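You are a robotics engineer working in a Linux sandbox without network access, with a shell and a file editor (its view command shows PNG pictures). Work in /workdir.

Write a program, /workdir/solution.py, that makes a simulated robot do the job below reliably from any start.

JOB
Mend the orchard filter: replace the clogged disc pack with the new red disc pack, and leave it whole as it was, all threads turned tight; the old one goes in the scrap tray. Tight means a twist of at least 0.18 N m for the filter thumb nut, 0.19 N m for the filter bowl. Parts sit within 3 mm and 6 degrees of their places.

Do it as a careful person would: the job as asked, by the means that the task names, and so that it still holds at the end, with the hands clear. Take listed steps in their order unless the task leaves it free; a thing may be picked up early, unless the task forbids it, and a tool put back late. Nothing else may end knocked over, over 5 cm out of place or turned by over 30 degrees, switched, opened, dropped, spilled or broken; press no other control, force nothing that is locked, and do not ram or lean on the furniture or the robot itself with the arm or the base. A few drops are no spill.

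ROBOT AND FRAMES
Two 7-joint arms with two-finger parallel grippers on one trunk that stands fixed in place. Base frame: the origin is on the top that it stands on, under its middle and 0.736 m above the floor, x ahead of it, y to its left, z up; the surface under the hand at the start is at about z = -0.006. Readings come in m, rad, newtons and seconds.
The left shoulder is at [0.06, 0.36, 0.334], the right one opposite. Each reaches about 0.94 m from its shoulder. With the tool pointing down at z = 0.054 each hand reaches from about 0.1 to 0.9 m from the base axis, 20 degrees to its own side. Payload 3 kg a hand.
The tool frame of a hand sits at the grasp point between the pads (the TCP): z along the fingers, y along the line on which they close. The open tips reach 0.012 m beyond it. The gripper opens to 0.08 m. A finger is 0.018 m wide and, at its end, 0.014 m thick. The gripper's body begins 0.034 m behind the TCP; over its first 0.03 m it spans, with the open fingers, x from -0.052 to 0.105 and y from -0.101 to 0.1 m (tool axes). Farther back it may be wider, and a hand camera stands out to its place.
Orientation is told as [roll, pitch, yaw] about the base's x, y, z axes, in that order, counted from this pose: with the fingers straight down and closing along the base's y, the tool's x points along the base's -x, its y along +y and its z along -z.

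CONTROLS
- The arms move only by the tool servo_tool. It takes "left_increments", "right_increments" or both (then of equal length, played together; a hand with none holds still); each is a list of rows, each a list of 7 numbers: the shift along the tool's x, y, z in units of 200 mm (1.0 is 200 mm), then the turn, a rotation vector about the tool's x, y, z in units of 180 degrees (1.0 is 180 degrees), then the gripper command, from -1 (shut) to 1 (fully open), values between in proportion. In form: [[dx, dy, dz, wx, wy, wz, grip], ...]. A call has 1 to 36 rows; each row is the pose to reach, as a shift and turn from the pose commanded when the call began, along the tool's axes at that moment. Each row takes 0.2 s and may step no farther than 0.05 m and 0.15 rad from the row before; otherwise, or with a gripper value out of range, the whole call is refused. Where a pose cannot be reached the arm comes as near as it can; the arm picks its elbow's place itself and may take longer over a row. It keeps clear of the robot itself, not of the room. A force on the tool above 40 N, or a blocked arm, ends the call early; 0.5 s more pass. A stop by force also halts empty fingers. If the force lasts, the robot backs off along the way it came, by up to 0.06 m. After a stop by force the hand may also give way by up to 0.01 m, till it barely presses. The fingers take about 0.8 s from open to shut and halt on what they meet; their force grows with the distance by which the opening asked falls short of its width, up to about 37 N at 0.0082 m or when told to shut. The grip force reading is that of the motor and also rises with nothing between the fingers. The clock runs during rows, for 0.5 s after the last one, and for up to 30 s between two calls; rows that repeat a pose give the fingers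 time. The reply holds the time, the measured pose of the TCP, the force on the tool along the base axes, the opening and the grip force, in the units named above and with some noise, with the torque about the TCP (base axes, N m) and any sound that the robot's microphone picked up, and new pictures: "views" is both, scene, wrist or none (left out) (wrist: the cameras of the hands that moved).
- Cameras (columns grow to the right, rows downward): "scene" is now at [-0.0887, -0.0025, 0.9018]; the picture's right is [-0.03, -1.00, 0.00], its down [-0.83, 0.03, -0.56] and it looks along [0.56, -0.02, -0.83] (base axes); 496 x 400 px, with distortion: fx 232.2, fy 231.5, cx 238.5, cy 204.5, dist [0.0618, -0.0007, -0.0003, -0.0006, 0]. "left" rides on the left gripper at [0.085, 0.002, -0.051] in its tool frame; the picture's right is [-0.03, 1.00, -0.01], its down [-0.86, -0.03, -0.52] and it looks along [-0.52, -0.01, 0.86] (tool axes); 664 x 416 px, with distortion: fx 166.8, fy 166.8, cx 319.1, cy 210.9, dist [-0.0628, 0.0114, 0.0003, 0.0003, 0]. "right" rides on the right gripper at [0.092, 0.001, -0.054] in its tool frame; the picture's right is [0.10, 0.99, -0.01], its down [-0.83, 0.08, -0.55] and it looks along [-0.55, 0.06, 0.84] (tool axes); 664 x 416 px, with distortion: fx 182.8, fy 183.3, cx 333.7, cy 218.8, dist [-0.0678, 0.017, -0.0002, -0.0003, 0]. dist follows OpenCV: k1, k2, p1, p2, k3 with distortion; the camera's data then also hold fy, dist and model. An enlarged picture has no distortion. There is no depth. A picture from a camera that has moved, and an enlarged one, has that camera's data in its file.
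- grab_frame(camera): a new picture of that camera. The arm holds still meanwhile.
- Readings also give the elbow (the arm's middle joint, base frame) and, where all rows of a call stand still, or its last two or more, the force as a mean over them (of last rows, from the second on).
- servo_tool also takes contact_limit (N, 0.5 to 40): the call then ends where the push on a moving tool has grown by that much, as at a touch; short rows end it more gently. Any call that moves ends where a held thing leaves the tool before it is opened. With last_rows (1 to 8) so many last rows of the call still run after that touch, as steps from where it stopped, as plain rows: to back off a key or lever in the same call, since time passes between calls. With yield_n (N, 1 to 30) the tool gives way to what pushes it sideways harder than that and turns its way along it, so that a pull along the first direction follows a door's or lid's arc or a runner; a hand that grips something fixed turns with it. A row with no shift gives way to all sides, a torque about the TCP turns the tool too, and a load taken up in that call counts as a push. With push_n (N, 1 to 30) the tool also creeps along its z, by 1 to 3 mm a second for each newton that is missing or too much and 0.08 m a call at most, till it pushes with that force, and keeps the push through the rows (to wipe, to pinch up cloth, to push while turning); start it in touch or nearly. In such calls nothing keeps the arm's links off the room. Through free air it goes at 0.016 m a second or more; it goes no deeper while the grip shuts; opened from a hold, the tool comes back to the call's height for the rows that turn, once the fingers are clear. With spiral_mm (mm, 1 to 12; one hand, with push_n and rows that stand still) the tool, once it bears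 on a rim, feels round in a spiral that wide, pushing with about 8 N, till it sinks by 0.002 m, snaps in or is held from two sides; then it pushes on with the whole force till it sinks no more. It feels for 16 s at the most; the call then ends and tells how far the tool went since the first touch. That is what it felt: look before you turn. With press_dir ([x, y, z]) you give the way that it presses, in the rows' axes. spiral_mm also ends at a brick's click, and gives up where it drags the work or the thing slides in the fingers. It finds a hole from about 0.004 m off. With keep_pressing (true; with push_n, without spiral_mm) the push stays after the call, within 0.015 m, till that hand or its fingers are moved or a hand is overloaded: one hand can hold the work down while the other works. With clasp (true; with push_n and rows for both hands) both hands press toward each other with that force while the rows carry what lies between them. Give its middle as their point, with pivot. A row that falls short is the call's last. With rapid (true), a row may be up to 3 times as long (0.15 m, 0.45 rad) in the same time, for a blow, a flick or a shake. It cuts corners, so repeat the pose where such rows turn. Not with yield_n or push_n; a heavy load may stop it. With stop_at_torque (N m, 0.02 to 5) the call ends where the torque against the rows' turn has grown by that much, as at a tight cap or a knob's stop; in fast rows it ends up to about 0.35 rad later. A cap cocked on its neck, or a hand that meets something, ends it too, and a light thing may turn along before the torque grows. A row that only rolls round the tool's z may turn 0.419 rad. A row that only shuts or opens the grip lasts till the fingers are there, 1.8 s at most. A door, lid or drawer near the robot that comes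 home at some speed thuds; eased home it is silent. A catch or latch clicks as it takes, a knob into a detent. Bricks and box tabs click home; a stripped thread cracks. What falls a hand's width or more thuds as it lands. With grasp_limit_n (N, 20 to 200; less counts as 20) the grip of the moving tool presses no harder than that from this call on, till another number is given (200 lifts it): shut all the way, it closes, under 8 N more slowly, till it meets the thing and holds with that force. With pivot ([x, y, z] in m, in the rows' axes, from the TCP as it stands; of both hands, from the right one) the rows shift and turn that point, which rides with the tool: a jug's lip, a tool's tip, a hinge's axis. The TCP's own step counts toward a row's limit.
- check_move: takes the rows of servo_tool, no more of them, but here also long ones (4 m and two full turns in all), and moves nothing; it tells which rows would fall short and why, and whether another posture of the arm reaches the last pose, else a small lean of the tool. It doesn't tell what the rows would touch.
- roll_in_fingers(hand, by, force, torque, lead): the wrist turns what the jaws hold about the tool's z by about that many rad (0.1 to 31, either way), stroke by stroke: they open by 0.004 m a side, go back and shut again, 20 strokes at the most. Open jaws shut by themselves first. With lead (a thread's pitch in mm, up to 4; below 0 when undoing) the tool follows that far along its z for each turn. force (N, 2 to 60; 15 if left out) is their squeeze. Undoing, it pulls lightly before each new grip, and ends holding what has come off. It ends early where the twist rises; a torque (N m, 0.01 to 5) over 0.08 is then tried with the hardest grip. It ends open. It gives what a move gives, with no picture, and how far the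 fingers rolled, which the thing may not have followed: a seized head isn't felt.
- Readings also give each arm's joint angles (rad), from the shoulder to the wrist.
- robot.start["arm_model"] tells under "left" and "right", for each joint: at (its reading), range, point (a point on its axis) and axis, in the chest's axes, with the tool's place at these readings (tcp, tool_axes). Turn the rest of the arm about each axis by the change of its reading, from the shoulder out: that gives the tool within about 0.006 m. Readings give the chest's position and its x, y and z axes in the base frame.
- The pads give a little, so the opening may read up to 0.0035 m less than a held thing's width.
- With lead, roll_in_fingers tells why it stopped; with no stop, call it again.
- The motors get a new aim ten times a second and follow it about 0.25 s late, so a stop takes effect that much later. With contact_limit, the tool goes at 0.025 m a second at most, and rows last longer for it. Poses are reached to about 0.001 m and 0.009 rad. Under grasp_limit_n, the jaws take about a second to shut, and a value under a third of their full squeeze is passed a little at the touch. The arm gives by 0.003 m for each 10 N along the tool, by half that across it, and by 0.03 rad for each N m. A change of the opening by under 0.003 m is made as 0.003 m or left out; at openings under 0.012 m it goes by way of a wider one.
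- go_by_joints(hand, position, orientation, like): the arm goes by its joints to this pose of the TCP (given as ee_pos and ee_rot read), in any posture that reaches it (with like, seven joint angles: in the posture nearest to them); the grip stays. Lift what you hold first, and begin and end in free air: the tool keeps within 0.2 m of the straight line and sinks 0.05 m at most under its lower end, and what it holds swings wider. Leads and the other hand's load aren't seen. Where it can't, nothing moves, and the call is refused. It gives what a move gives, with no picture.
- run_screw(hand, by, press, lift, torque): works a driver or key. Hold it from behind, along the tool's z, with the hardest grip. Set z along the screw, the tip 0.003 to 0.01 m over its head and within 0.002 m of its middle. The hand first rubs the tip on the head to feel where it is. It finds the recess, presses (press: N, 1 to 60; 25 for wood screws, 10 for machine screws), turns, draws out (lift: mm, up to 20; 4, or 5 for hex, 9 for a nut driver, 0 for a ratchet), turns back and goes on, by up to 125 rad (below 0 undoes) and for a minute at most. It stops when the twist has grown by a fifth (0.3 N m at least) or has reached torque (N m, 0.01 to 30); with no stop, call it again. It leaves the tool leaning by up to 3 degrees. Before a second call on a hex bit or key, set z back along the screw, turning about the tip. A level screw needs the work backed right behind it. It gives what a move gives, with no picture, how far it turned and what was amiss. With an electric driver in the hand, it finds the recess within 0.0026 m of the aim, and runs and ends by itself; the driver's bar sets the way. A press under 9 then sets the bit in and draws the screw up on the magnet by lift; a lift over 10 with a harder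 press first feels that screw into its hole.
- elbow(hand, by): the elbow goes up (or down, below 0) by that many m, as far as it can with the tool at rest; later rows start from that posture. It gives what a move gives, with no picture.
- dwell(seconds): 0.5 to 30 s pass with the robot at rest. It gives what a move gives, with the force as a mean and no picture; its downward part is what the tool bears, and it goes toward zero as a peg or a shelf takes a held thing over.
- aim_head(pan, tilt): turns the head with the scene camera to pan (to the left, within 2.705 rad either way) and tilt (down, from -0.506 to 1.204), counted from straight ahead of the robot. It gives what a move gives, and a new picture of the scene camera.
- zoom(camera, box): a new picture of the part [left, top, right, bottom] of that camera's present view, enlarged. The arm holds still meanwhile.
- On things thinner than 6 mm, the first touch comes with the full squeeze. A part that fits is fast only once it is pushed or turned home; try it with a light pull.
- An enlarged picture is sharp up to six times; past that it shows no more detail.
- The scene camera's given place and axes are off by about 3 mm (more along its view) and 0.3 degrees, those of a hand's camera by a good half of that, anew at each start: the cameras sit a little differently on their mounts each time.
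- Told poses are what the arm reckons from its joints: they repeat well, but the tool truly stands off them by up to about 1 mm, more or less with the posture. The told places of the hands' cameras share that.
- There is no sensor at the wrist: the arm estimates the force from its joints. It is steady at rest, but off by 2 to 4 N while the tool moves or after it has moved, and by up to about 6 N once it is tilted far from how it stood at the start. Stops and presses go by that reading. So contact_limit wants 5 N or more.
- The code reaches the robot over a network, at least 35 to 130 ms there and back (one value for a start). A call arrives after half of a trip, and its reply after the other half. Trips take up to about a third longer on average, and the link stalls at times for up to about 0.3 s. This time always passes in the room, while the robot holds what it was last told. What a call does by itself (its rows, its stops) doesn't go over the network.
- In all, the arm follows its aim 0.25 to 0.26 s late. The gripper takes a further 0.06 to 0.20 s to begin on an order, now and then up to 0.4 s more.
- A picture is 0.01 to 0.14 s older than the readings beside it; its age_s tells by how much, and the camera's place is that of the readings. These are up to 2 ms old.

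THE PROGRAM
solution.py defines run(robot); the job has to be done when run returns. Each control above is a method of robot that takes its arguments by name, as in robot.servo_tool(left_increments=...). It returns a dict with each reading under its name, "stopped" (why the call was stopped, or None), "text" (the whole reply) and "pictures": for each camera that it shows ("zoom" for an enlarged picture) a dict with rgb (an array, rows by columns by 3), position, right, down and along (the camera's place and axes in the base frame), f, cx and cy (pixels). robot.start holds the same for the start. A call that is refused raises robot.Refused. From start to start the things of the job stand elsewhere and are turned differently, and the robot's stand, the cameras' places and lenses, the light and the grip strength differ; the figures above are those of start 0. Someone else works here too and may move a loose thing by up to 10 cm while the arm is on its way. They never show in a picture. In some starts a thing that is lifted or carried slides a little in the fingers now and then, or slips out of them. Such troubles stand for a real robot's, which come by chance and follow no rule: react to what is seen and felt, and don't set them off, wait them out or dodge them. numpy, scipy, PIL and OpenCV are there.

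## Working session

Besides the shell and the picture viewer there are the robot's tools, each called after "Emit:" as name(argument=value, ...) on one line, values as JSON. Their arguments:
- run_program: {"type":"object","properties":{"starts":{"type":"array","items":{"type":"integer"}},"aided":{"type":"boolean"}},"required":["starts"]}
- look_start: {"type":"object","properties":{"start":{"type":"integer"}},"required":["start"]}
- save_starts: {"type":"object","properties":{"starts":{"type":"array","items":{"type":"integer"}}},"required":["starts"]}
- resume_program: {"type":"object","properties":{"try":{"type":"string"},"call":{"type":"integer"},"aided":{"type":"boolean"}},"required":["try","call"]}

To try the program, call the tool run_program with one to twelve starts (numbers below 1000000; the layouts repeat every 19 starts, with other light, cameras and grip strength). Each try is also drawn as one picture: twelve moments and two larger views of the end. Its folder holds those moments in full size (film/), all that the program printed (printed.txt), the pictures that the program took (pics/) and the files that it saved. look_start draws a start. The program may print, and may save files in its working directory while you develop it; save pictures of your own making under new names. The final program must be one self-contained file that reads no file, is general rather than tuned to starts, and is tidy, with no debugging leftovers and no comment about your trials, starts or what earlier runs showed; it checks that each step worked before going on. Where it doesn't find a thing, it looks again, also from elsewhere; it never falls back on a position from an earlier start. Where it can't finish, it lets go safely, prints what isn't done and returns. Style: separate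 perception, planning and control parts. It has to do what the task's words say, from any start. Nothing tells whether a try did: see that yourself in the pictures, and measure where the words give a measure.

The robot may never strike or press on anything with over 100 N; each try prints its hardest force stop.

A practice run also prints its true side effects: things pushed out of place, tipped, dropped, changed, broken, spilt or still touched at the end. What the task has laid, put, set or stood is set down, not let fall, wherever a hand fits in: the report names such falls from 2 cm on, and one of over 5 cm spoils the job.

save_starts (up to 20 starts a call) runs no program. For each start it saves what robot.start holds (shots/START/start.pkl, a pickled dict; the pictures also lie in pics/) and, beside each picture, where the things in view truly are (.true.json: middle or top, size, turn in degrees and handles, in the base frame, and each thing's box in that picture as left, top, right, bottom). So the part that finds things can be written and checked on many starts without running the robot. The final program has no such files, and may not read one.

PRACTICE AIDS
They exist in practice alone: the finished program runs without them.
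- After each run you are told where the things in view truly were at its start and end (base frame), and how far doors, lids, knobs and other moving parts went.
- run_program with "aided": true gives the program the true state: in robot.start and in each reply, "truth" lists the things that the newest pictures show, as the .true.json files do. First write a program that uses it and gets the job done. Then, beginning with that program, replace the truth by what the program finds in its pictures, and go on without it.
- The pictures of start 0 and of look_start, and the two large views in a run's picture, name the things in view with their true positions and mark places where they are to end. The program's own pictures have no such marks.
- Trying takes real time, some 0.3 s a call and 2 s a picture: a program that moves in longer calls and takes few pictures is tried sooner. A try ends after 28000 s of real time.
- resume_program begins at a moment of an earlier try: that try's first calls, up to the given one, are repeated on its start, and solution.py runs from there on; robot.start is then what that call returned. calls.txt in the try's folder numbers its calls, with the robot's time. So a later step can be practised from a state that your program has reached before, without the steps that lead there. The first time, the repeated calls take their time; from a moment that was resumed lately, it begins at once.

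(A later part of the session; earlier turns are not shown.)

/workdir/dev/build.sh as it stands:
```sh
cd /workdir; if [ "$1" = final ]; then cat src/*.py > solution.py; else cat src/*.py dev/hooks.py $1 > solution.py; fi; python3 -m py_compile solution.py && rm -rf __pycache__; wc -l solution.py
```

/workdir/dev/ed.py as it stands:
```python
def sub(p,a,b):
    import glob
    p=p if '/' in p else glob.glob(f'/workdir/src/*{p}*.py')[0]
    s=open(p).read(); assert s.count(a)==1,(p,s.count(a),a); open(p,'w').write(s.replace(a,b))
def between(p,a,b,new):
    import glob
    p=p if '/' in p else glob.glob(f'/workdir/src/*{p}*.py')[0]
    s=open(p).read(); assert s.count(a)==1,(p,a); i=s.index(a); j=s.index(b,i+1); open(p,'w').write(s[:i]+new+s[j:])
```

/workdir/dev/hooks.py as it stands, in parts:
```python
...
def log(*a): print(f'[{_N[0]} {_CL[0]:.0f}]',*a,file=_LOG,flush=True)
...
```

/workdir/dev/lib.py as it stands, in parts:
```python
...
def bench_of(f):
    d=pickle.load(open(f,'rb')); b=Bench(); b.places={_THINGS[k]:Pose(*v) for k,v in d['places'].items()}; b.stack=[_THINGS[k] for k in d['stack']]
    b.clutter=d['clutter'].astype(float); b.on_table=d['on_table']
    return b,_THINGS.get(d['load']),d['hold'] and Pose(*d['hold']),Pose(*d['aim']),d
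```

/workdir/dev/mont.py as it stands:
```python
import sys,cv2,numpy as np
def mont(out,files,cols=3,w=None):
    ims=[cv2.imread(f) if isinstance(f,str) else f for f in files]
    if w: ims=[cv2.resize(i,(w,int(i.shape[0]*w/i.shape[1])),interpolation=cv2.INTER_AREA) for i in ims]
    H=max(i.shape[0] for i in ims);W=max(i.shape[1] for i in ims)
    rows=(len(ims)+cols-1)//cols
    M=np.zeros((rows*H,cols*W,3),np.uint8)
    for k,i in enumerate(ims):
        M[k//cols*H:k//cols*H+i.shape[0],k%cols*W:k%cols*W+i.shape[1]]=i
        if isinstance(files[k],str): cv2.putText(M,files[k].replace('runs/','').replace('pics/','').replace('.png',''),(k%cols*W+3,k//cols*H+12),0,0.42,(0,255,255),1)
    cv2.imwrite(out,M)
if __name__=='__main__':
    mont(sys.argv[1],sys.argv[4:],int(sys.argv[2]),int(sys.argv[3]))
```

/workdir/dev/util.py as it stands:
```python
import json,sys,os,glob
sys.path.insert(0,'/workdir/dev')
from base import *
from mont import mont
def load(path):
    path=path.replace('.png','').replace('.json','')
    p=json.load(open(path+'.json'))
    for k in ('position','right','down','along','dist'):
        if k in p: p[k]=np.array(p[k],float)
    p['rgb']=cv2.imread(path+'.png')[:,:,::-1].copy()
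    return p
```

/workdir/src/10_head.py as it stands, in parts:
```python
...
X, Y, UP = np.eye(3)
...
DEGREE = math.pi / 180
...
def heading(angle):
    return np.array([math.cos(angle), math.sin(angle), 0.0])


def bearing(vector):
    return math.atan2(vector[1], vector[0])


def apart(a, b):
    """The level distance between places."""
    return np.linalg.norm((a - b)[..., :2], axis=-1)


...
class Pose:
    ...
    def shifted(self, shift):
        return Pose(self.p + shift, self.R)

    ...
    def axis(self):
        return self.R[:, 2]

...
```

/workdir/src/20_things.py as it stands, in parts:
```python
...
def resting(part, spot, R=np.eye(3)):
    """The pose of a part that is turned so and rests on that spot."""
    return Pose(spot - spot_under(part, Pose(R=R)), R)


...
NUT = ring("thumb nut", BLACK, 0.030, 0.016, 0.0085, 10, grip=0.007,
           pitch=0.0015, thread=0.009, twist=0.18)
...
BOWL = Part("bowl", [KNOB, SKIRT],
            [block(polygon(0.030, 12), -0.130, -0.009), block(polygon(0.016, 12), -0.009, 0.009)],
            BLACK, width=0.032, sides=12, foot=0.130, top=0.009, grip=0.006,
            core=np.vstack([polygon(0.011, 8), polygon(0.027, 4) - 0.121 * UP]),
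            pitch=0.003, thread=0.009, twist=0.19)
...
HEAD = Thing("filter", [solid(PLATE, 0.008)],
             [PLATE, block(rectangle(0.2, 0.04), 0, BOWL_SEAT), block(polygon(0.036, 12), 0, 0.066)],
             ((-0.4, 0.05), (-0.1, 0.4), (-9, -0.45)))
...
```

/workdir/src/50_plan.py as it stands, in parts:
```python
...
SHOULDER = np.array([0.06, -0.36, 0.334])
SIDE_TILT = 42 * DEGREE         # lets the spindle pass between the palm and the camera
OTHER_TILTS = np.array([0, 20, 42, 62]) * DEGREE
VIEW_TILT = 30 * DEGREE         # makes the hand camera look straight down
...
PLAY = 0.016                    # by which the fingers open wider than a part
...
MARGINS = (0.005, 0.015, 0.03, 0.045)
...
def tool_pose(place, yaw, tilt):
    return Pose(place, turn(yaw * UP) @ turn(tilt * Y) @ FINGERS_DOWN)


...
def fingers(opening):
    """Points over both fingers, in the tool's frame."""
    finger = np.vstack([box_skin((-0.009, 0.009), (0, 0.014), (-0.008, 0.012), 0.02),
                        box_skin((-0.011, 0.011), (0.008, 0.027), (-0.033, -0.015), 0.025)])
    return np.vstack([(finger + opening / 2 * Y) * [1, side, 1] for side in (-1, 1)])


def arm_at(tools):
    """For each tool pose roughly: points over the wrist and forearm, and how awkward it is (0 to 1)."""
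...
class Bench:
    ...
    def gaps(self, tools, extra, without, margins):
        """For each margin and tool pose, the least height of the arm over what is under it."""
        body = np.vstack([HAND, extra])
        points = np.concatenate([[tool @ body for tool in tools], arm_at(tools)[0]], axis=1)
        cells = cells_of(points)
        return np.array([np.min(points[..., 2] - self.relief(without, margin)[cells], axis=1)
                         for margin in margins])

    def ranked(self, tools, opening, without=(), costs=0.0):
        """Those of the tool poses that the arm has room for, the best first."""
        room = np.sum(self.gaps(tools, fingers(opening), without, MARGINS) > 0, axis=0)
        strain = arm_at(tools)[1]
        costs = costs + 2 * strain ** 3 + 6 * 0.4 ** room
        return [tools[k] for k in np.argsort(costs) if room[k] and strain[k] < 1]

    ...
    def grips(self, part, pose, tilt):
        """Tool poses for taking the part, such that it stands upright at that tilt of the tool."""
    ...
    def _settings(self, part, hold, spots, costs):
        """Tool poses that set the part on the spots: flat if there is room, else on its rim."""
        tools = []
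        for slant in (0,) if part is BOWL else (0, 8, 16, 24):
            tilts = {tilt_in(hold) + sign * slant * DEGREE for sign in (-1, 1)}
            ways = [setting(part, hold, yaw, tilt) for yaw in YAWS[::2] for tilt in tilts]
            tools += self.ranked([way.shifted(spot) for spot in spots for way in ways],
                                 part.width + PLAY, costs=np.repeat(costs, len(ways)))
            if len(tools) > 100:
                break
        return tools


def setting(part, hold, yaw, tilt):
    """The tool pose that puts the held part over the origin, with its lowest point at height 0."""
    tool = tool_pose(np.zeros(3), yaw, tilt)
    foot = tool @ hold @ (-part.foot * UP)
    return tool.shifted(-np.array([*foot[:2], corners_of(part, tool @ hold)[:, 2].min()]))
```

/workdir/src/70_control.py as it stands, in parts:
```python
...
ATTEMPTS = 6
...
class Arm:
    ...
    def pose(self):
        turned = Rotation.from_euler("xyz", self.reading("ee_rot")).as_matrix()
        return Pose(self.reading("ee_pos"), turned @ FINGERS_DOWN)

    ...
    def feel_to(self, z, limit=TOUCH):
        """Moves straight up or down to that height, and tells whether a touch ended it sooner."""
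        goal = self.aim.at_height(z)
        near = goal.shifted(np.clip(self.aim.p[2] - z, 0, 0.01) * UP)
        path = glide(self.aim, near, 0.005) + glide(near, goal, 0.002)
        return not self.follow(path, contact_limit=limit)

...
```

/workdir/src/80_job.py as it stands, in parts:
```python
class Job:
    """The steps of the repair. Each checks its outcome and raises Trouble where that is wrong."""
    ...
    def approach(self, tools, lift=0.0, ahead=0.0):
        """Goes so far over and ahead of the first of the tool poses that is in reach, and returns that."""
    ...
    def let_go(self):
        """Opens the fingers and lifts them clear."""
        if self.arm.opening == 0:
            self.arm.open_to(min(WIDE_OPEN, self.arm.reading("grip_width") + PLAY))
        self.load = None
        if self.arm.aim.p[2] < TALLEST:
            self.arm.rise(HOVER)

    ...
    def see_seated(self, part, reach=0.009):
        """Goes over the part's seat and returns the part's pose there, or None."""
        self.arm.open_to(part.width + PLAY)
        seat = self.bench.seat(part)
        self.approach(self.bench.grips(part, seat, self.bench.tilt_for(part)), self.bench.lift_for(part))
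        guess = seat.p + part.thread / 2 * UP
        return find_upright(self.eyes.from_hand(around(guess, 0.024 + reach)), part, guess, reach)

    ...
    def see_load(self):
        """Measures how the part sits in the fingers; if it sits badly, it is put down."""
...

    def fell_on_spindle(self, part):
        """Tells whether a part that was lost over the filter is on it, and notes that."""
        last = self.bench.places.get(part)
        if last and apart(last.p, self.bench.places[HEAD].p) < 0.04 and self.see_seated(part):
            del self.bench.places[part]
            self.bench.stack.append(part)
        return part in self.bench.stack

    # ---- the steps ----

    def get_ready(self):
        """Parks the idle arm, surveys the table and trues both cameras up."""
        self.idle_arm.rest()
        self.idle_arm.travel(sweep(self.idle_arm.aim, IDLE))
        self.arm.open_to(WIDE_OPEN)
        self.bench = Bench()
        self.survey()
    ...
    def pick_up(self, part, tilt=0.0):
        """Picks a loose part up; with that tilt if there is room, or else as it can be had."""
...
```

View /workdir/my/show.png

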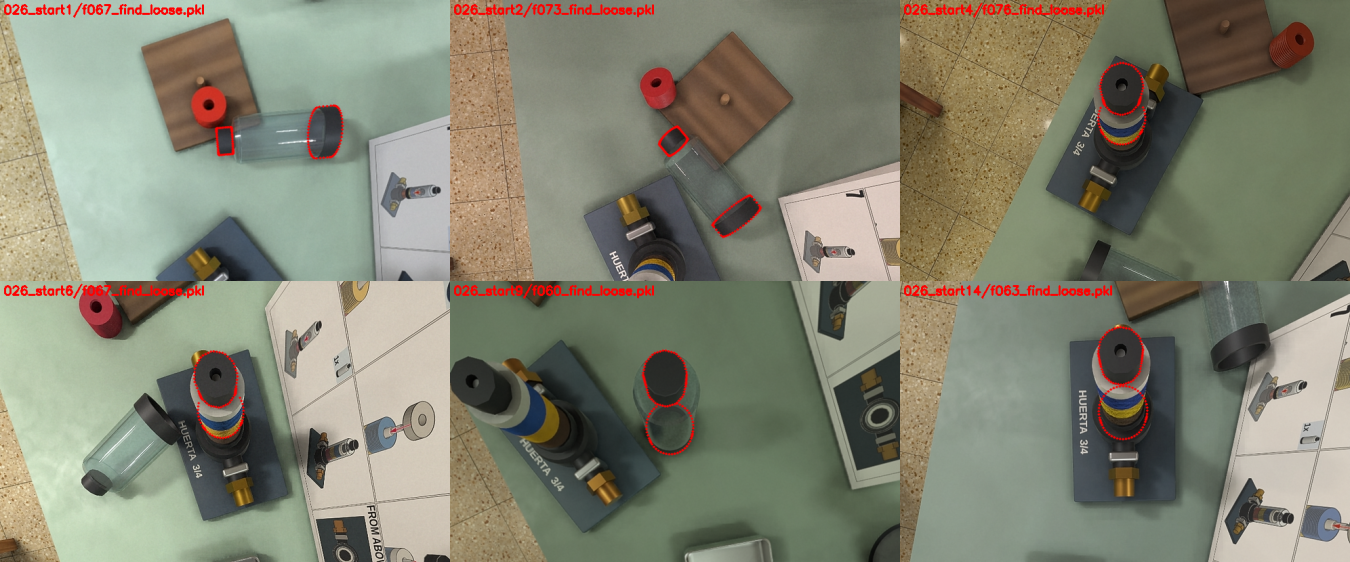

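```bash
cd /workdir && grep -B3 -A8 "TROUBLE a part" runs/026_start2/dev.log | cut -c1-200; cat > /tmp/e.py <<'EOF'
exec(open('/workdir/dev/ed.py').read())
sub('plan','np.array([0, 20, 42, 62]) * DEGREE','np.radians([0, 20, 42, 62, 76, 88])')
sub('plan','(0, 8, 16, 24):','(0, 8, 16, 24, 36, 48):')
sub('plan','if room[k] and strain[k] < 1]','if room[k] and strain[k] < 1.15]')
between('job','    def fell_on_spindle','    # ---- the steps','''    def is_on_filter(self, part):
        """Tells whether the part is on the filter; one that is lost may have fallen onto it."""
        head = self.bench.places[HEAD]
        loose = part is not self.load and part not in self.bench.stack
        if loose and apart(self.bench.places.get(part, head).p, head.p) < 0.06 and self.see_seated(part):
            self.bench.places.pop(part, None)
            self.bench.stack.append(part)
        return part in self.bench.stack

''')
s=open('/workdir/src/80_job.py').read().replace('fell_on_spindle','is_on_filter'); open('/workdir/src/80_job.py','w').write(s)
EOF
python3 /tmp/e.py
cat > /tmp/t.py <<'EOF'
exec(open('/workdir/dev/lib.py').read())
for s in (1,4,6,14):
    b,load,hold,aim,d=bench_of(sorted(glob.glob(f'runs/026_start{s}/b*.pkl'))[-1]); pose=b.places[BOWL]
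    print(s,pose.p,round(bearing(pose.axis)/DEGREE))
    for t in OTHER_TILTS[3:]:
        tool=tool_pose(pose@(BOWL.grip*UP),bearing(-pose.axis),t-math.acos(pose.axis[2]))
        print('  ',round(t/DEGREE),len(b.grips(BOWL,pose,t)),arm_at([tool])[1],b.gaps([tool],fingers(.048),[BOWL],MARGINS)[:,0],b.gaps([tool],np.zeros((0,3)),[BOWL],MARGINS)[:,0])
EOF
python3 /tmp/t.py
```

```text
[95 173]    at [ 599. -478.  133.] yaw 45 tilt 0 gaps [11. 11. 11. 11.] q [ 0.2  0.2 -0.4  2.2  0.1  0.7 -1.1]
[97 174]    find_loose bowl [0.86, 0.59] off [ -0.1   0.4 130.7] lean 0.0 ERR [-0.7  0.6 -0.4] lean 0.0/0 5.6s
[101 187]     servo_tool stopped in row 3 (right hand): the held thing left the tool; the commanded pose is now the measured one z 183.8 F [-0.5 -0.5 -1. ] Tz -0.04 w 0.0
[101 187] TROUBLE a part slipped out of the fingers
[103 189] pick_up bowl
[106 193]    at [ 612. -429.  228.] yaw 75 tilt 30 gaps [165. 149. 131. 131.] q [ 0.5  0.3 -0.3  1.9 -0.4  1.2 -0.9]
[108 194]    find_loose bowl [0.85, 0.61] off [ -0.8   0.1 129.1] lean 0.0 ERR [-0.9 -0.3 -1. ] lean 0.0/0 5.4s
[110 202]    at [ 598. -477.  134.] yaw 75 tilt 0 gaps [11. 11. 11. 11.] q [ 0.1  0.2 -0.3  2.2  0.1  0.7 -1.6]
[112 203]    find_loose bowl [0.86, 0.55] off [  0.2   0.1 130.6] lean 0.0 ERR [-0.7 -0.1 -0.4] lean 0.0/0 5.9s
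[122 220]    find_held bowl [0.85] hold [-0.1 -0.1  6.2] tilt -0.1 (was [-0.1 -0.4  6.2] -0.1) ERR [-0.9 -0.3 -0.5] lean 0.1/0 0.1s
[122 220] finish
[122 220] park bowl
1 [ 0.5083 -0.2478  0.0272] 3
   62 0 [0.9024] [-0.0112 -0.0112 -0.0121 -0.0121] [ 0.0086  0.0086 -0.0121 -0.0121]
   76 0 [0.8933] [-0.0102 -0.0102 -0.0102 -0.0102] [ 0.0299  0.0299 -0.0041 -0.0041]
   88 0 [0.8787] [-0.0088 -0.0088 -0.0088 -0.0088] [0.0355 0.0355 0.0015 0.0015]
4 [0.4068 0.0618 0.0198] -164
   62 0 [0.9524] [-0.0939 -0.1139 -0.1489 -0.1819] [-0.0939 -0.1139 -0.1489 -0.1819]
   76 0 [0.8405] [-0.0749 -0.0998 -0.1298 -0.1352] [-0.0749 -0.0998 -0.1298 -0.1352]
   88 0 [0.6541] [-0.0081 -0.0281 -0.0631 -0.0981] [-0.0081 -0.0281 -0.0631 -0.0981]
6 [ 0.5752 -0.0358  0.0185] 37
   62 0 [0.969] [-0.0086 -0.0086 -0.0086 -0.0086] [-0.0086 -0.0086 -0.0086 -0.0086]
   76 1 [0.9715] [0.01 0.01 0.01 0.01] [0.0219 0.0219 0.0219 0.0219]
   88 1 [0.9755] [0.0111 0.0111 0.0111 0.0111] [0.0483 0.0483 0.0483 0.0483]
14 [ 0.4729 -0.2983  0.0316] -49
   62 0 [0.7138] [-0.093  -0.093  -0.2109 -0.231 ] [-0.093  -0.093  -0.2109 -0.231 ]
   76 0 [0.6464] [-0.0438 -0.0898 -0.1148 -0.2015] [-0.0438 -0.0898 -0.1148 -0.2015]
   88 0 [0.7394] [-0.0443 -0.0443 -0.1236 -0.1536] [-0.0443 -0.0443 -0.1236 -0.1536]
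```

```bash
cd /workdir && cat > dev/x_tip.py <<'EOF'
def _tip(s,part):
    rng=np.random.default_rng(int(abs(s.arm.pose.p.sum())*1e6))
    s.pick_up(part,0 if part is BOWL else SIDE_TILT); s.see_load()
    p=s.arm.aim.p.copy(); p[2]=s.bench.table
    if part is BOWL:
        yaws=bearing(p-SHOULDER)+rng.permutation(np.radians([120,140,160,175,-90,60]))
        tools=[setting(part,s.hold,y,-25*DEGREE).shifted(p+0.08*heading(y)) for y in yaws]
    else:
        tools=[tool_pose(p+0.03*UP,y,-31*DEGREE) for y in bearing(p-SHOULDER)+rng.permutation(np.radians([0,30,60,90,-30,-60]))]
    tools=[t for t in tools if s.bench.ranked([t],part.width+PLAY)]
    tool=s.approach(tools,0.03); s.arm.feel_to(tool.p[2]-0.003); s.bench.places[part]=resting(part,p); s.let_go(); log('TIPPED',part.name)
def _steps(s):
    yield 'ready',s.get_ready
    yield 'remove',partial(s.remove,BOWL)
    yield 'remove',partial(s.remove,NUT)
    yield 'tip',partial(_tip,s,NUT)
    yield 'nut',partial(s.install,NUT)
    yield 'tip',partial(_tip,s,BOWL)
    yield 'bowl',partial(s.install,BOWL)
Job.steps=_steps; ATTEMPTS=4
EOF
sh dev/build.sh dev/x_tip.py
```

```text
1588 solution.py
```

Emit:
run_program(starts=[3,6,9,11,12,13,17,18], aided=true)

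```text
start 3: the program ran to its end; ended at 661 s after 455 calls; force stops 0; side effects: none; picture: runs/027_start3/film.png
truly, at the start (base frame, m): filter head middle [0.317, -0.025, 0.07], turned 134.0 degrees; red disc pack middle [0.471, -0.182, 0.003], turned 134.0 degrees; yellow disc pack middle [0.317, -0.025, 0.093], turned 134.0 degrees; blue disc pack middle [0.317, -0.025, 0.115], turned 134.0 degrees; filter collar middle [0.317, -0.025, 0.131], turned 134.0 degrees; filter thumb nut middle [0.317, -0.025, 0.145], turned -74.0 degrees; filter bowl middle [0.317, -0.025, 0.117], turned 134.0 degrees; clogged disc pack middle [0.317, -0.025, 0.071], turned 134.0 degrees; filter scrap top [0.177, 0.25, -0.004], turned 125.0 degrees; filter spares board middle [0.556, -0.139, 0.001], turned 148.0 degrees
truly, at the end (base frame, m): filter head middle [0.317, -0.025, 0.07], turned 134.0 degrees; red disc pack middle [0.471, -0.182, 0.003], turned 134.0 degrees; yellow disc pack middle [0.317, -0.025, 0.093], turned 134.0 degrees; blue disc pack middle [0.317, -0.025, 0.115], turned 134.0 degrees; filter collar middle [0.317, -0.025, 0.131], turned 134.0 degrees; filter thumb nut middle [0.317, -0.025, 0.144], turned 102.0 degrees; filter bowl middle [0.317, -0.025, 0.117], turned 40.0 degrees; clogged disc pack middle [0.317, -0.025, 0.071], turned 134.0 degrees; filter scrap top [0.177, 0.25, -0.004], turned 125.0 degrees; orange t-shirt middle [0.522, -0.522, 0.029], its own corners (two of the hem, then the upper outer ends) [[0.567, -0.472, -0.001], [0.531, -0.516, -0.001], [0.43, -0.481, -0.001], [0.616, -0.535, -0.001]], the middle of its top edge [0.443, -0.59, 0.0], 21% lying open; small wash basket middle [0.512,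 -0.518, 0.025], turned 137.0 degrees
The filter is mended, and the clogged pack is in the tray.

start 6: the program ran to its end; ended at 630 s after 410 calls; force stops 0; side effects: none; picture: runs/027_start6/film.png
truly, at the start (base frame, m): filter head middle [0.401, -0.093, 0.071], turned 106.0 degrees; red disc pack middle [0.557, -0.252, 0.004], turned 118.0 degrees; yellow disc pack middle [0.401, -0.093, 0.094], turned 106.0 degrees; blue disc pack middle [0.401, -0.093, 0.116], turned 106.0 degrees; filter collar middle [0.401, -0.093, 0.132], turned 106.0 degrees; filter thumb nut middle [0.401, -0.093, 0.146], turned 104.0 degrees; filter bowl middle [0.401, -0.093, 0.119], turned 106.0 degrees; clogged disc pack middle [0.401, -0.093, 0.072], turned 106.0 degrees; filter scrap top [0.395, 0.149, -0.003], turned 103.0 degrees; filter spares board middle [0.508, -0.336, 0.002], turned 122.0 degrees; scrap tray middle [0.395, 0.149, 0.008], turned 103.0 degrees
truly, at the end (base frame, m): filter head middle [0.401, -0.093, 0.071], turned 106.0 degrees; red disc pack middle [0.557, -0.252, 0.004], turned 118.0 degrees; yellow disc pack middle [0.402, -0.093, 0.094], turned 106.0 degrees; blue disc pack middle [0.402, -0.094, 0.116], turned 106.0 degrees; filter collar middle [0.402, -0.094, 0.132], turned 106.0 degrees; filter thumb nut middle [0.401, -0.093, 0.145], turned 32.0 degrees; filter bowl middle [0.401, -0.093, 0.119], turned 126.0 degrees; clogged disc pack middle [0.402, -0.093, 0.072], turned 106.0 degrees; filter scrap top [0.395, 0.149, -0.003], turned 103.0 degrees; orange t-shirt middle [0.286, -0.603, 0.031], its own corners (two of the hem, then the upper outer ends) [[0.351, -0.588, 0.001], [0.297, -0.603,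 0.001], [0.234, -0.517, 0.0], [0.355, -0.667, 0.0]], the middle of its top edge [0.182, -0.613, 0.001], 21% lying open; small wash basket middle [0.28, -0.594, 0.026], turned 102.0 degrees
The filter is mended, and the clogged pack is in the tray.

start 9: the program ran to its end; ended at 586 s after 430 calls; force stops 0; side effects: none; picture: runs/027_start9/film.png
truly, at the start (base frame, m): filter head middle [0.472, 0.09, 0.078], turned 157.0 degrees; red disc pack middle [0.607, -0.072, 0.019], turned 152.0 degrees; yellow disc pack middle [0.472, 0.09, 0.101], turned 157.0 degrees; blue disc pack middle [0.472, 0.09, 0.123], turned 157.0 degrees; filter collar middle [0.472, 0.09, 0.139], turned 157.0 degrees; filter thumb nut middle [0.472, 0.09, 0.152], turned -74.0 degrees; filter bowl middle [0.472, 0.09, 0.127], turned -43.0 degrees; clogged disc pack middle [0.472, 0.09, 0.079], turned 157.0 degrees; filter scrap top [0.193, 0.159, 0.004], turned 131.0 degrees; filter spares board middle [0.645, -0.101, 0.009], turned 170.0 degrees
truly, at the end (base frame, m): filter head middle [0.472, 0.09, 0.078], turned 157.0 degrees; red disc pack middle [0.607, -0.072, 0.019], turned 152.0 degrees; yellow disc pack middle [0.471, 0.089, 0.101], turned 157.0 degrees; blue disc pack middle [0.471, 0.089, 0.123], turned 157.0 degrees; filter collar middle [0.471, 0.089, 0.139], turned 157.0 degrees; filter thumb nut middle [0.48, -0.18, 0.008], turned 142.0 degrees; filter bowl middle [0.3, -0.04, 0.069], turned -131.0 degrees; clogged disc pack middle [0.471, 0.089, 0.079], turned 157.0 degrees; filter scrap top [0.193, 0.159, 0.004], turned 131.0 degrees; orange t-shirt middle [0.602, -0.489, 0.037], its own corners (two of the hem, then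 the upper outer ends) [[0.641, -0.434, 0.007], [0.611, -0.481, 0.007], [0.506, -0.461, 0.007], [0.697, -0.49, 0.007]], the middle of its top edge [0.533, -0.567, 0.008], 21% lying open
Trying again, since the hand gets no good hold of the thumb nut.
Trying again, since the hand gets no good hold of the thumb nut.
Trying again, since the hand gets no good hold of the thumb nut.
The filter is not mended: could not nut, since the hand gets no good hold of the thumb nut.

start 11: the program ran to its end; ended at 689 s after 446 calls; force stops 0; side effects: none; picture: runs/027_start11/film.png
truly, at the start (base frame, m): filter head middle [0.556, 0.053, 0.069], turned 126.0 degrees; red disc pack middle [0.601, -0.172, 0.007], turned 118.0 degrees; yellow disc pack middle [0.556, 0.053, 0.092], turned 126.0 degrees; blue disc pack middle [0.556, 0.053, 0.114], turned 126.0 degrees; filter collar middle [0.556, 0.053, 0.13], turned 126.0 degrees; filter thumb nut middle [0.556, 0.053, 0.143], turned 126.0 degrees; filter bowl middle [0.556, 0.053, 0.117], turned -115.0 degrees; clogged disc pack middle [0.556, 0.053, 0.07], turned 126.0 degrees; filter scrap top [0.423, 0.282, -0.005], turned 106.0 degrees; scrap tray middle [0.423, 0.282, 0.006], turned 106.0 degrees; filter spares board middle [0.531, -0.224, 0.0], turned 89.0 degrees
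truly, at the end (base frame, m): filter head middle [0.556, 0.053, 0.069], turned 126.0 degrees; red disc pack middle [0.601, -0.172, 0.007], turned 118.0 degrees; yellow disc pack middle [0.556, 0.053, 0.092], turned 126.0 degrees; blue disc pack middle [0.556, 0.053, 0.114], turned 126.0 degrees; filter collar middle [0.556, 0.053, 0.13], turned 126.0 degrees; filter thumb nut middle [0.556, 0.053, 0.143], turned 45.0 degrees; filter bowl middle [0.556, 0.053, 0.116], turned -123.0 degrees; clogged disc pack middle [0.556, 0.053, 0.07], turned 126.0 degrees; filter scrap top [0.423, 0.282, -0.005], turned 106.0 degrees; orange t-shirt middle [0.307, -0.521, 0.028], its own corners (two of the hem, then the upper outer ends) [[0.372, -0.503, -0.002], [0.319, -0.52, -0.002], [0.252, -0.437, -0.002], [0.38, -0.582, -0.002]], the middle of its top edge [0.205, -0.536, -0.001], 21% lying open; small wash basket middle [0.302, -0.512, 0.024], turned 105.0 degrees
The filter is mended, and the clogged pack is in the tray.

start 12: the program ran to its end; ended at 584 s after 412 calls; force stops 0; side effects: none; picture: runs/027_start12/film.png
truly, at the start (base frame, m): filter head middle [0.328, -0.057, 0.076], turned 131.0 degrees; red disc pack middle [0.542, -0.136, 0.017], turned 141.0 degrees; yellow disc pack middle [0.328, -0.057, 0.099], turned 131.0 degrees; blue disc pack middle [0.328, -0.057, 0.121], turned 131.0 degrees; filter collar middle [0.328, -0.057, 0.137], turned 131.0 degrees; filter thumb nut middle [0.328, -0.057, 0.151], turned -79.0 degrees; filter bowl middle [0.328, -0.057, 0.126], turned 57.0 degrees; clogged disc pack middle [0.328, -0.057, 0.077], turned 131.0 degrees; filter scrap top [0.194, 0.13, 0.002], turned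 152.0 degrees; filter spares board middle [0.56, -0.077, 0.007], turned 180.0 degrees; orchard filter leaflet middle [0.2, -0.205, 0.131], turned 142.0 degrees; orange t-shirt middle [0.558, -0.506, 0.036], its own corners (two of the hem, then the upper outer ends) [[0.598, -0.452, 0.006], [0.566, -0.499, 0.006], [0.462, -0.473, 0.005], [0.652, -0.51, 0.005]], the middle of its top edge [0.485, -0.58, 0.006], 21% lying open
truly, at the end (base frame, m): filter head middle [0.328, -0.057, 0.076], turned 131.0 degrees; red disc pack middle [0.542, -0.136, 0.017], turned 141.0 degrees; yellow disc pack middle [0.328, -0.057, 0.099], turned 131.0 degrees; blue disc pack middle [0.328, -0.057, 0.121], turned 131.0 degrees; filter collar middle [0.328, -0.057, 0.137], turned 131.0 degrees; filter thumb nut middle [0.64, -0.201, 0.006], turned -9.0 degrees; filter bowl middle [0.499, 0.08, 0.068], turned 105.0 degrees; clogged disc pack middle [0.328, -0.057, 0.077], turned 131.0 degrees; filter scrap top [0.194, 0.13, 0.002], turned 152.0 degrees; orange t-shirt middle [0.558, -0.506, 0.036], its own corners (two of the hem, then the upper outer ends) [[0.598, -0.452, 0.006], [0.566, -0.499, 0.006], [0.462, -0.473, 0.005], [0.652, -0.51, 0.005]], the middle of its top edge [0.485, -0.58, 0.006], 21% lying open; small wash basket middle [0.548, -0.503, 0.031], turned 142.0 degrees
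Trying again, since the hand gets no good hold of the thumb nut.
Trying again, since the hand gets no good hold of the thumb nut.
Trying again, since the hand gets no good hold of the thumb nut.
The filter is not mended: could not nut, since the hand gets no good hold of the thumb nut.

start 13: the program ran to its end; ended at 649 s after 415 calls; force stops 0; side effects: none; picture: runs/027_start13/film.png
truly, at the start (base frame, m): filter head middle [0.411, -0.013, 0.076], turned 150.0 degrees; red disc pack middle [0.516, -0.211, 0.017], turned 134.0 degrees; yellow disc pack middle [0.411, -0.013, 0.099], turned 150.0 degrees; blue disc pack middle [0.411, -0.013, 0.121], turned 150.0 degrees; filter collar middle [0.411, -0.013, 0.137], turned 150.0 degrees; filter thumb nut middle [0.411, -0.013, 0.151], turned -159.0 degrees; filter bowl middle [0.411, -0.013, 0.125], turned 38.0 degrees; clogged disc pack middle [0.411, -0.013, 0.077], turned 150.0 degrees; filter scrap top [0.292, 0.162, 0.002], turned 125.0 degrees; filter spares board middle [0.566, -0.225, 0.007], turned 171.0 degrees; scrap tray middle [0.292, 0.162, 0.013], turned 125.0 degrees
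truly, at the end (base frame, m): filter head middle [0.411, -0.013, 0.076], turned 150.0 degrees; red disc pack middle [0.516, -0.211, 0.017], turned 134.0 degrees; yellow disc pack middle [0.411, -0.013, 0.099], turned 150.0 degrees; blue disc pack middle [0.411, -0.013, 0.121], turned 150.0 degrees; filter collar middle [0.411, -0.013, 0.136], turned 150.0 degrees; filter thumb nut middle [0.411, -0.013, 0.149], turned -87.0 degrees; filter bowl middle [0.411, -0.013, 0.123], turned 115.0 degrees; clogged disc pack middle [0.411, -0.013, 0.077], turned 150.0 degrees; filter scrap top [0.292, 0.162, 0.002], turned 125.0 degrees; orange t-shirt middle [0.528, -0.577, 0.035], its own corners (two of the hem, then the upper outer ends) [[0.576, -0.53, 0.005], [0.538, -0.571, 0.005], [0.439, -0.531, 0.005], [0.621, -0.596, 0.005]], the middle of its top edge [0.445, -0.64, 0.005], 21% lying open; small wash basket middle [0.519, -0.573, 0.031], turned 133.0 degrees
Trying again, since the thumb nut is not where it was.
The filter is mended, and the clogged pack is in the tray.

start 17: the program ran to its end; ended at 797 s after 485 calls; force stops 0; side effects: none; picture: runs/027_start17/film.png
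truly, at the start (base frame, m): filter head middle [0.437, -0.033, 0.068], turned 99.0 degrees; red disc pack middle [0.582, -0.209, 0.006], turned 114.0 degrees; yellow disc pack middle [0.437, -0.033, 0.091], turned 99.0 degrees; blue disc pack middle [0.437, -0.033, 0.113], turned 99.0 degrees; filter collar middle [0.437, -0.033, 0.129], turned 99.0 degrees; filter thumb nut middle [0.437, -0.033, 0.142], turned 99.0 degrees; filter bowl middle [0.437, -0.033, 0.116], turned 99.0 degrees; clogged disc pack middle [0.437, -0.033, 0.069], turned 99.0 degrees; filter scrap top [0.427, 0.191, -0.006], turned 117.0 degrees; scrap tray middle [0.427, 0.191, 0.005], turned 117.0 degrees; filter spares board middle [0.507, -0.268, -0.001], turned 92.0 degrees
truly, at the end (base frame, m): filter head middle [0.437, -0.033, 0.068], turned 99.0 degrees; red disc pack middle [0.582, -0.209, 0.006], turned 114.0 degrees; yellow disc pack middle [0.437, -0.033, 0.091], turned 98.0 degrees; blue disc pack middle [0.437, -0.033, 0.113], turned 98.0 degrees; filter collar middle [0.437, -0.033, 0.129], turned 98.0 degrees; filter thumb nut middle [0.437, -0.033, 0.142], turned -5.0 degrees; filter bowl middle [0.437, -0.033, 0.116], turned 97.0 degrees; clogged disc pack middle [0.437, -0.033, 0.069], turned 98.0 degrees; filter scrap top [0.427, 0.191, -0.006], turned 117.0 degrees; orange t-shirt middle [0.308, -0.6, 0.028], its own corners (two of the hem, then the upper outer ends) [[0.374, -0.583, -0.002], [0.32, -0.599, -0.002], [0.254, -0.515, -0.003], [0.38, -0.662, -0.003]], the middle of its top edge [0.206, -0.613, -0.002], 21% lying open; small wash basket middle [0.303, -0.591, 0.023], turned 103.0 degrees
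Trying again, since a part slipped out of the fingers.
Trying again, since a part slipped out of the fingers.
The filter is mended, and the clogged pack is in the tray.

start 18: the program ran to its end; ended at 551 s after 411 calls; force stops 0; side effects: none; picture: runs/027_start18/film.png
truly, at the start (base frame, m): filter head middle [0.521, -0.073, 0.075], turned 100.0 degrees; red disc pack middle [0.561, -0.289, 0.015], turned 100.0 degrees; yellow disc pack middle [0.521, -0.073, 0.097], turned 100.0 degrees; blue disc pack middle [0.521, -0.073, 0.119], turned 100.0 degrees; filter collar middle [0.521, -0.073, 0.135], turned 100.0 degrees; filter thumb nut middle [0.521, -0.073, 0.149], turned -132.0 degrees; filter bowl middle [0.521, -0.073, 0.123], turned 170.0 degrees; clogged disc pack middle [0.521, -0.073, 0.075], turned 100.0 degrees; filter scrap top [0.394, 0.211, 0.0], turned 115.0 degrees; scrap tray middle [0.394, 0.211, 0.011], turned 115.0 degrees; filter spares board middle [0.511, -0.312, 0.005], turned 46.0 degrees
truly, at the end (base frame, m): filter head middle [0.521, -0.073, 0.075], turned 100.0 degrees; red disc pack middle [0.561, -0.289, 0.015], turned 100.0 degrees; yellow disc pack middle [0.521, -0.073, 0.097], turned 100.0 degrees; blue disc pack middle [0.521, -0.073, 0.119], turned 100.0 degrees; filter collar middle [0.521, -0.073, 0.135], turned 100.0 degrees; filter thumb nut middle [0.34, -0.039, 0.004], turned -168.0 degrees; filter bowl middle [0.68, -0.48, 0.066], turned -50.0 degrees; clogged disc pack middle [0.521, -0.073, 0.075], turned 100.0 degrees; filter scrap top [0.394, 0.211, 0.0], turned 115.0 degrees; orange t-shirt middle [0.295, -0.566, 0.034], its own corners (two of the hem, then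 the upper outer ends) [[0.36, -0.548, 0.004], [0.307, -0.565, 0.004], [0.24, -0.482, 0.003], [0.368, -0.627, 0.003]], the middle of its top edge [0.193, -0.58, 0.004], 21% lying open; small wash basket middle [0.289, -0.557, 0.029], turned 104.0 degrees
Trying again, since the hand gets no good hold of the thumb nut.
Trying again, since the hand gets no good hold of the thumb nut.
Trying again, since the hand gets no good hold of the thumb nut.
The filter is not mended: could not nut, since the hand gets no good hold of the thumb nut.
```

```bash
cd /workdir && ls && ls runs | tail -30 && wc -l src/*.py && cat dev/build.sh && cat dev/x_tip.py
```

```text
dev
my
pics
runs
shots
solution.py
src
start0
024_start4
024_start5
024_start6
024_start7
024_start8
024_start9
025_start0
025_start1
025_start10
025_start13
025_start2
025_start4
025_start6
025_start9
026_start1
026_start13
026_start14
026_start16
026_start2
026_start4
026_start6
026_start9
027_start11
027_start12
027_start13
027_start17
027_start18
027_start3
027_start6
027_start9
  177 src/10_head.py
  106 src/20_things.py
  153 src/30_picture.py
  177 src/35_find.py
  255 src/50_plan.py
  173 src/70_control.py
  432 src/80_job.py
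 1473 total
cd /workdir; if [ "$1" = final ]; then cat src/*.py > solution.py; else cat src/*.py dev/hooks.py $1 > solution.py; fi; python3 -m py_compile solution.py && rm -rf __pycache__; wc -l solution.py
def _tip(s,part):
    rng=np.random.default_rng(int(abs(s.arm.pose.p.sum())*1e6))
    s.pick_up(part,0 if part is BOWL else SIDE_TILT); s.see_load()
    p=s.arm.aim.p.copy(); p[2]=s.bench.table
    if part is BOWL:
        yaws=bearing(p-SHOULDER)+rng.permutation(np.radians([120,140,160,175,-90,60]))
        tools=[setting(part,s.hold,y,-25*DEGREE).shifted(p+0.08*heading(y)) for y in yaws]
    else:
        tools=[tool_pose(p+0.03*UP,y,-31*DEGREE) for y in bearing(p-SHOULDER)+rng.permutation(np.radians([0,30,60,90,-30,-60]))]
    tools=[t for t in tools if s.bench.ranked([t],part.width+PLAY)]
    tool=s.approach(tools,0.03); s.arm.feel_to(tool.p[2]-0.003); s.bench.places[part]=resting(part,p); s.let_go(); log('TIPPED',part.name)
def _steps(s):
    yield 'ready',s.get_ready
    yield 'remove',partial(s.remove,BOWL)
    yield 'remove',partial(s.remove,NUT)
    yield 'tip',partial(_tip,s,NUT)
    yield 'nut',partial(s.install,NUT)
    yield 'tip',partial(_tip,s,BOWL)
    yield 'bowl',partial(s.install,BOWL)
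Job.steps=_steps; ATTEMPTS=4
```

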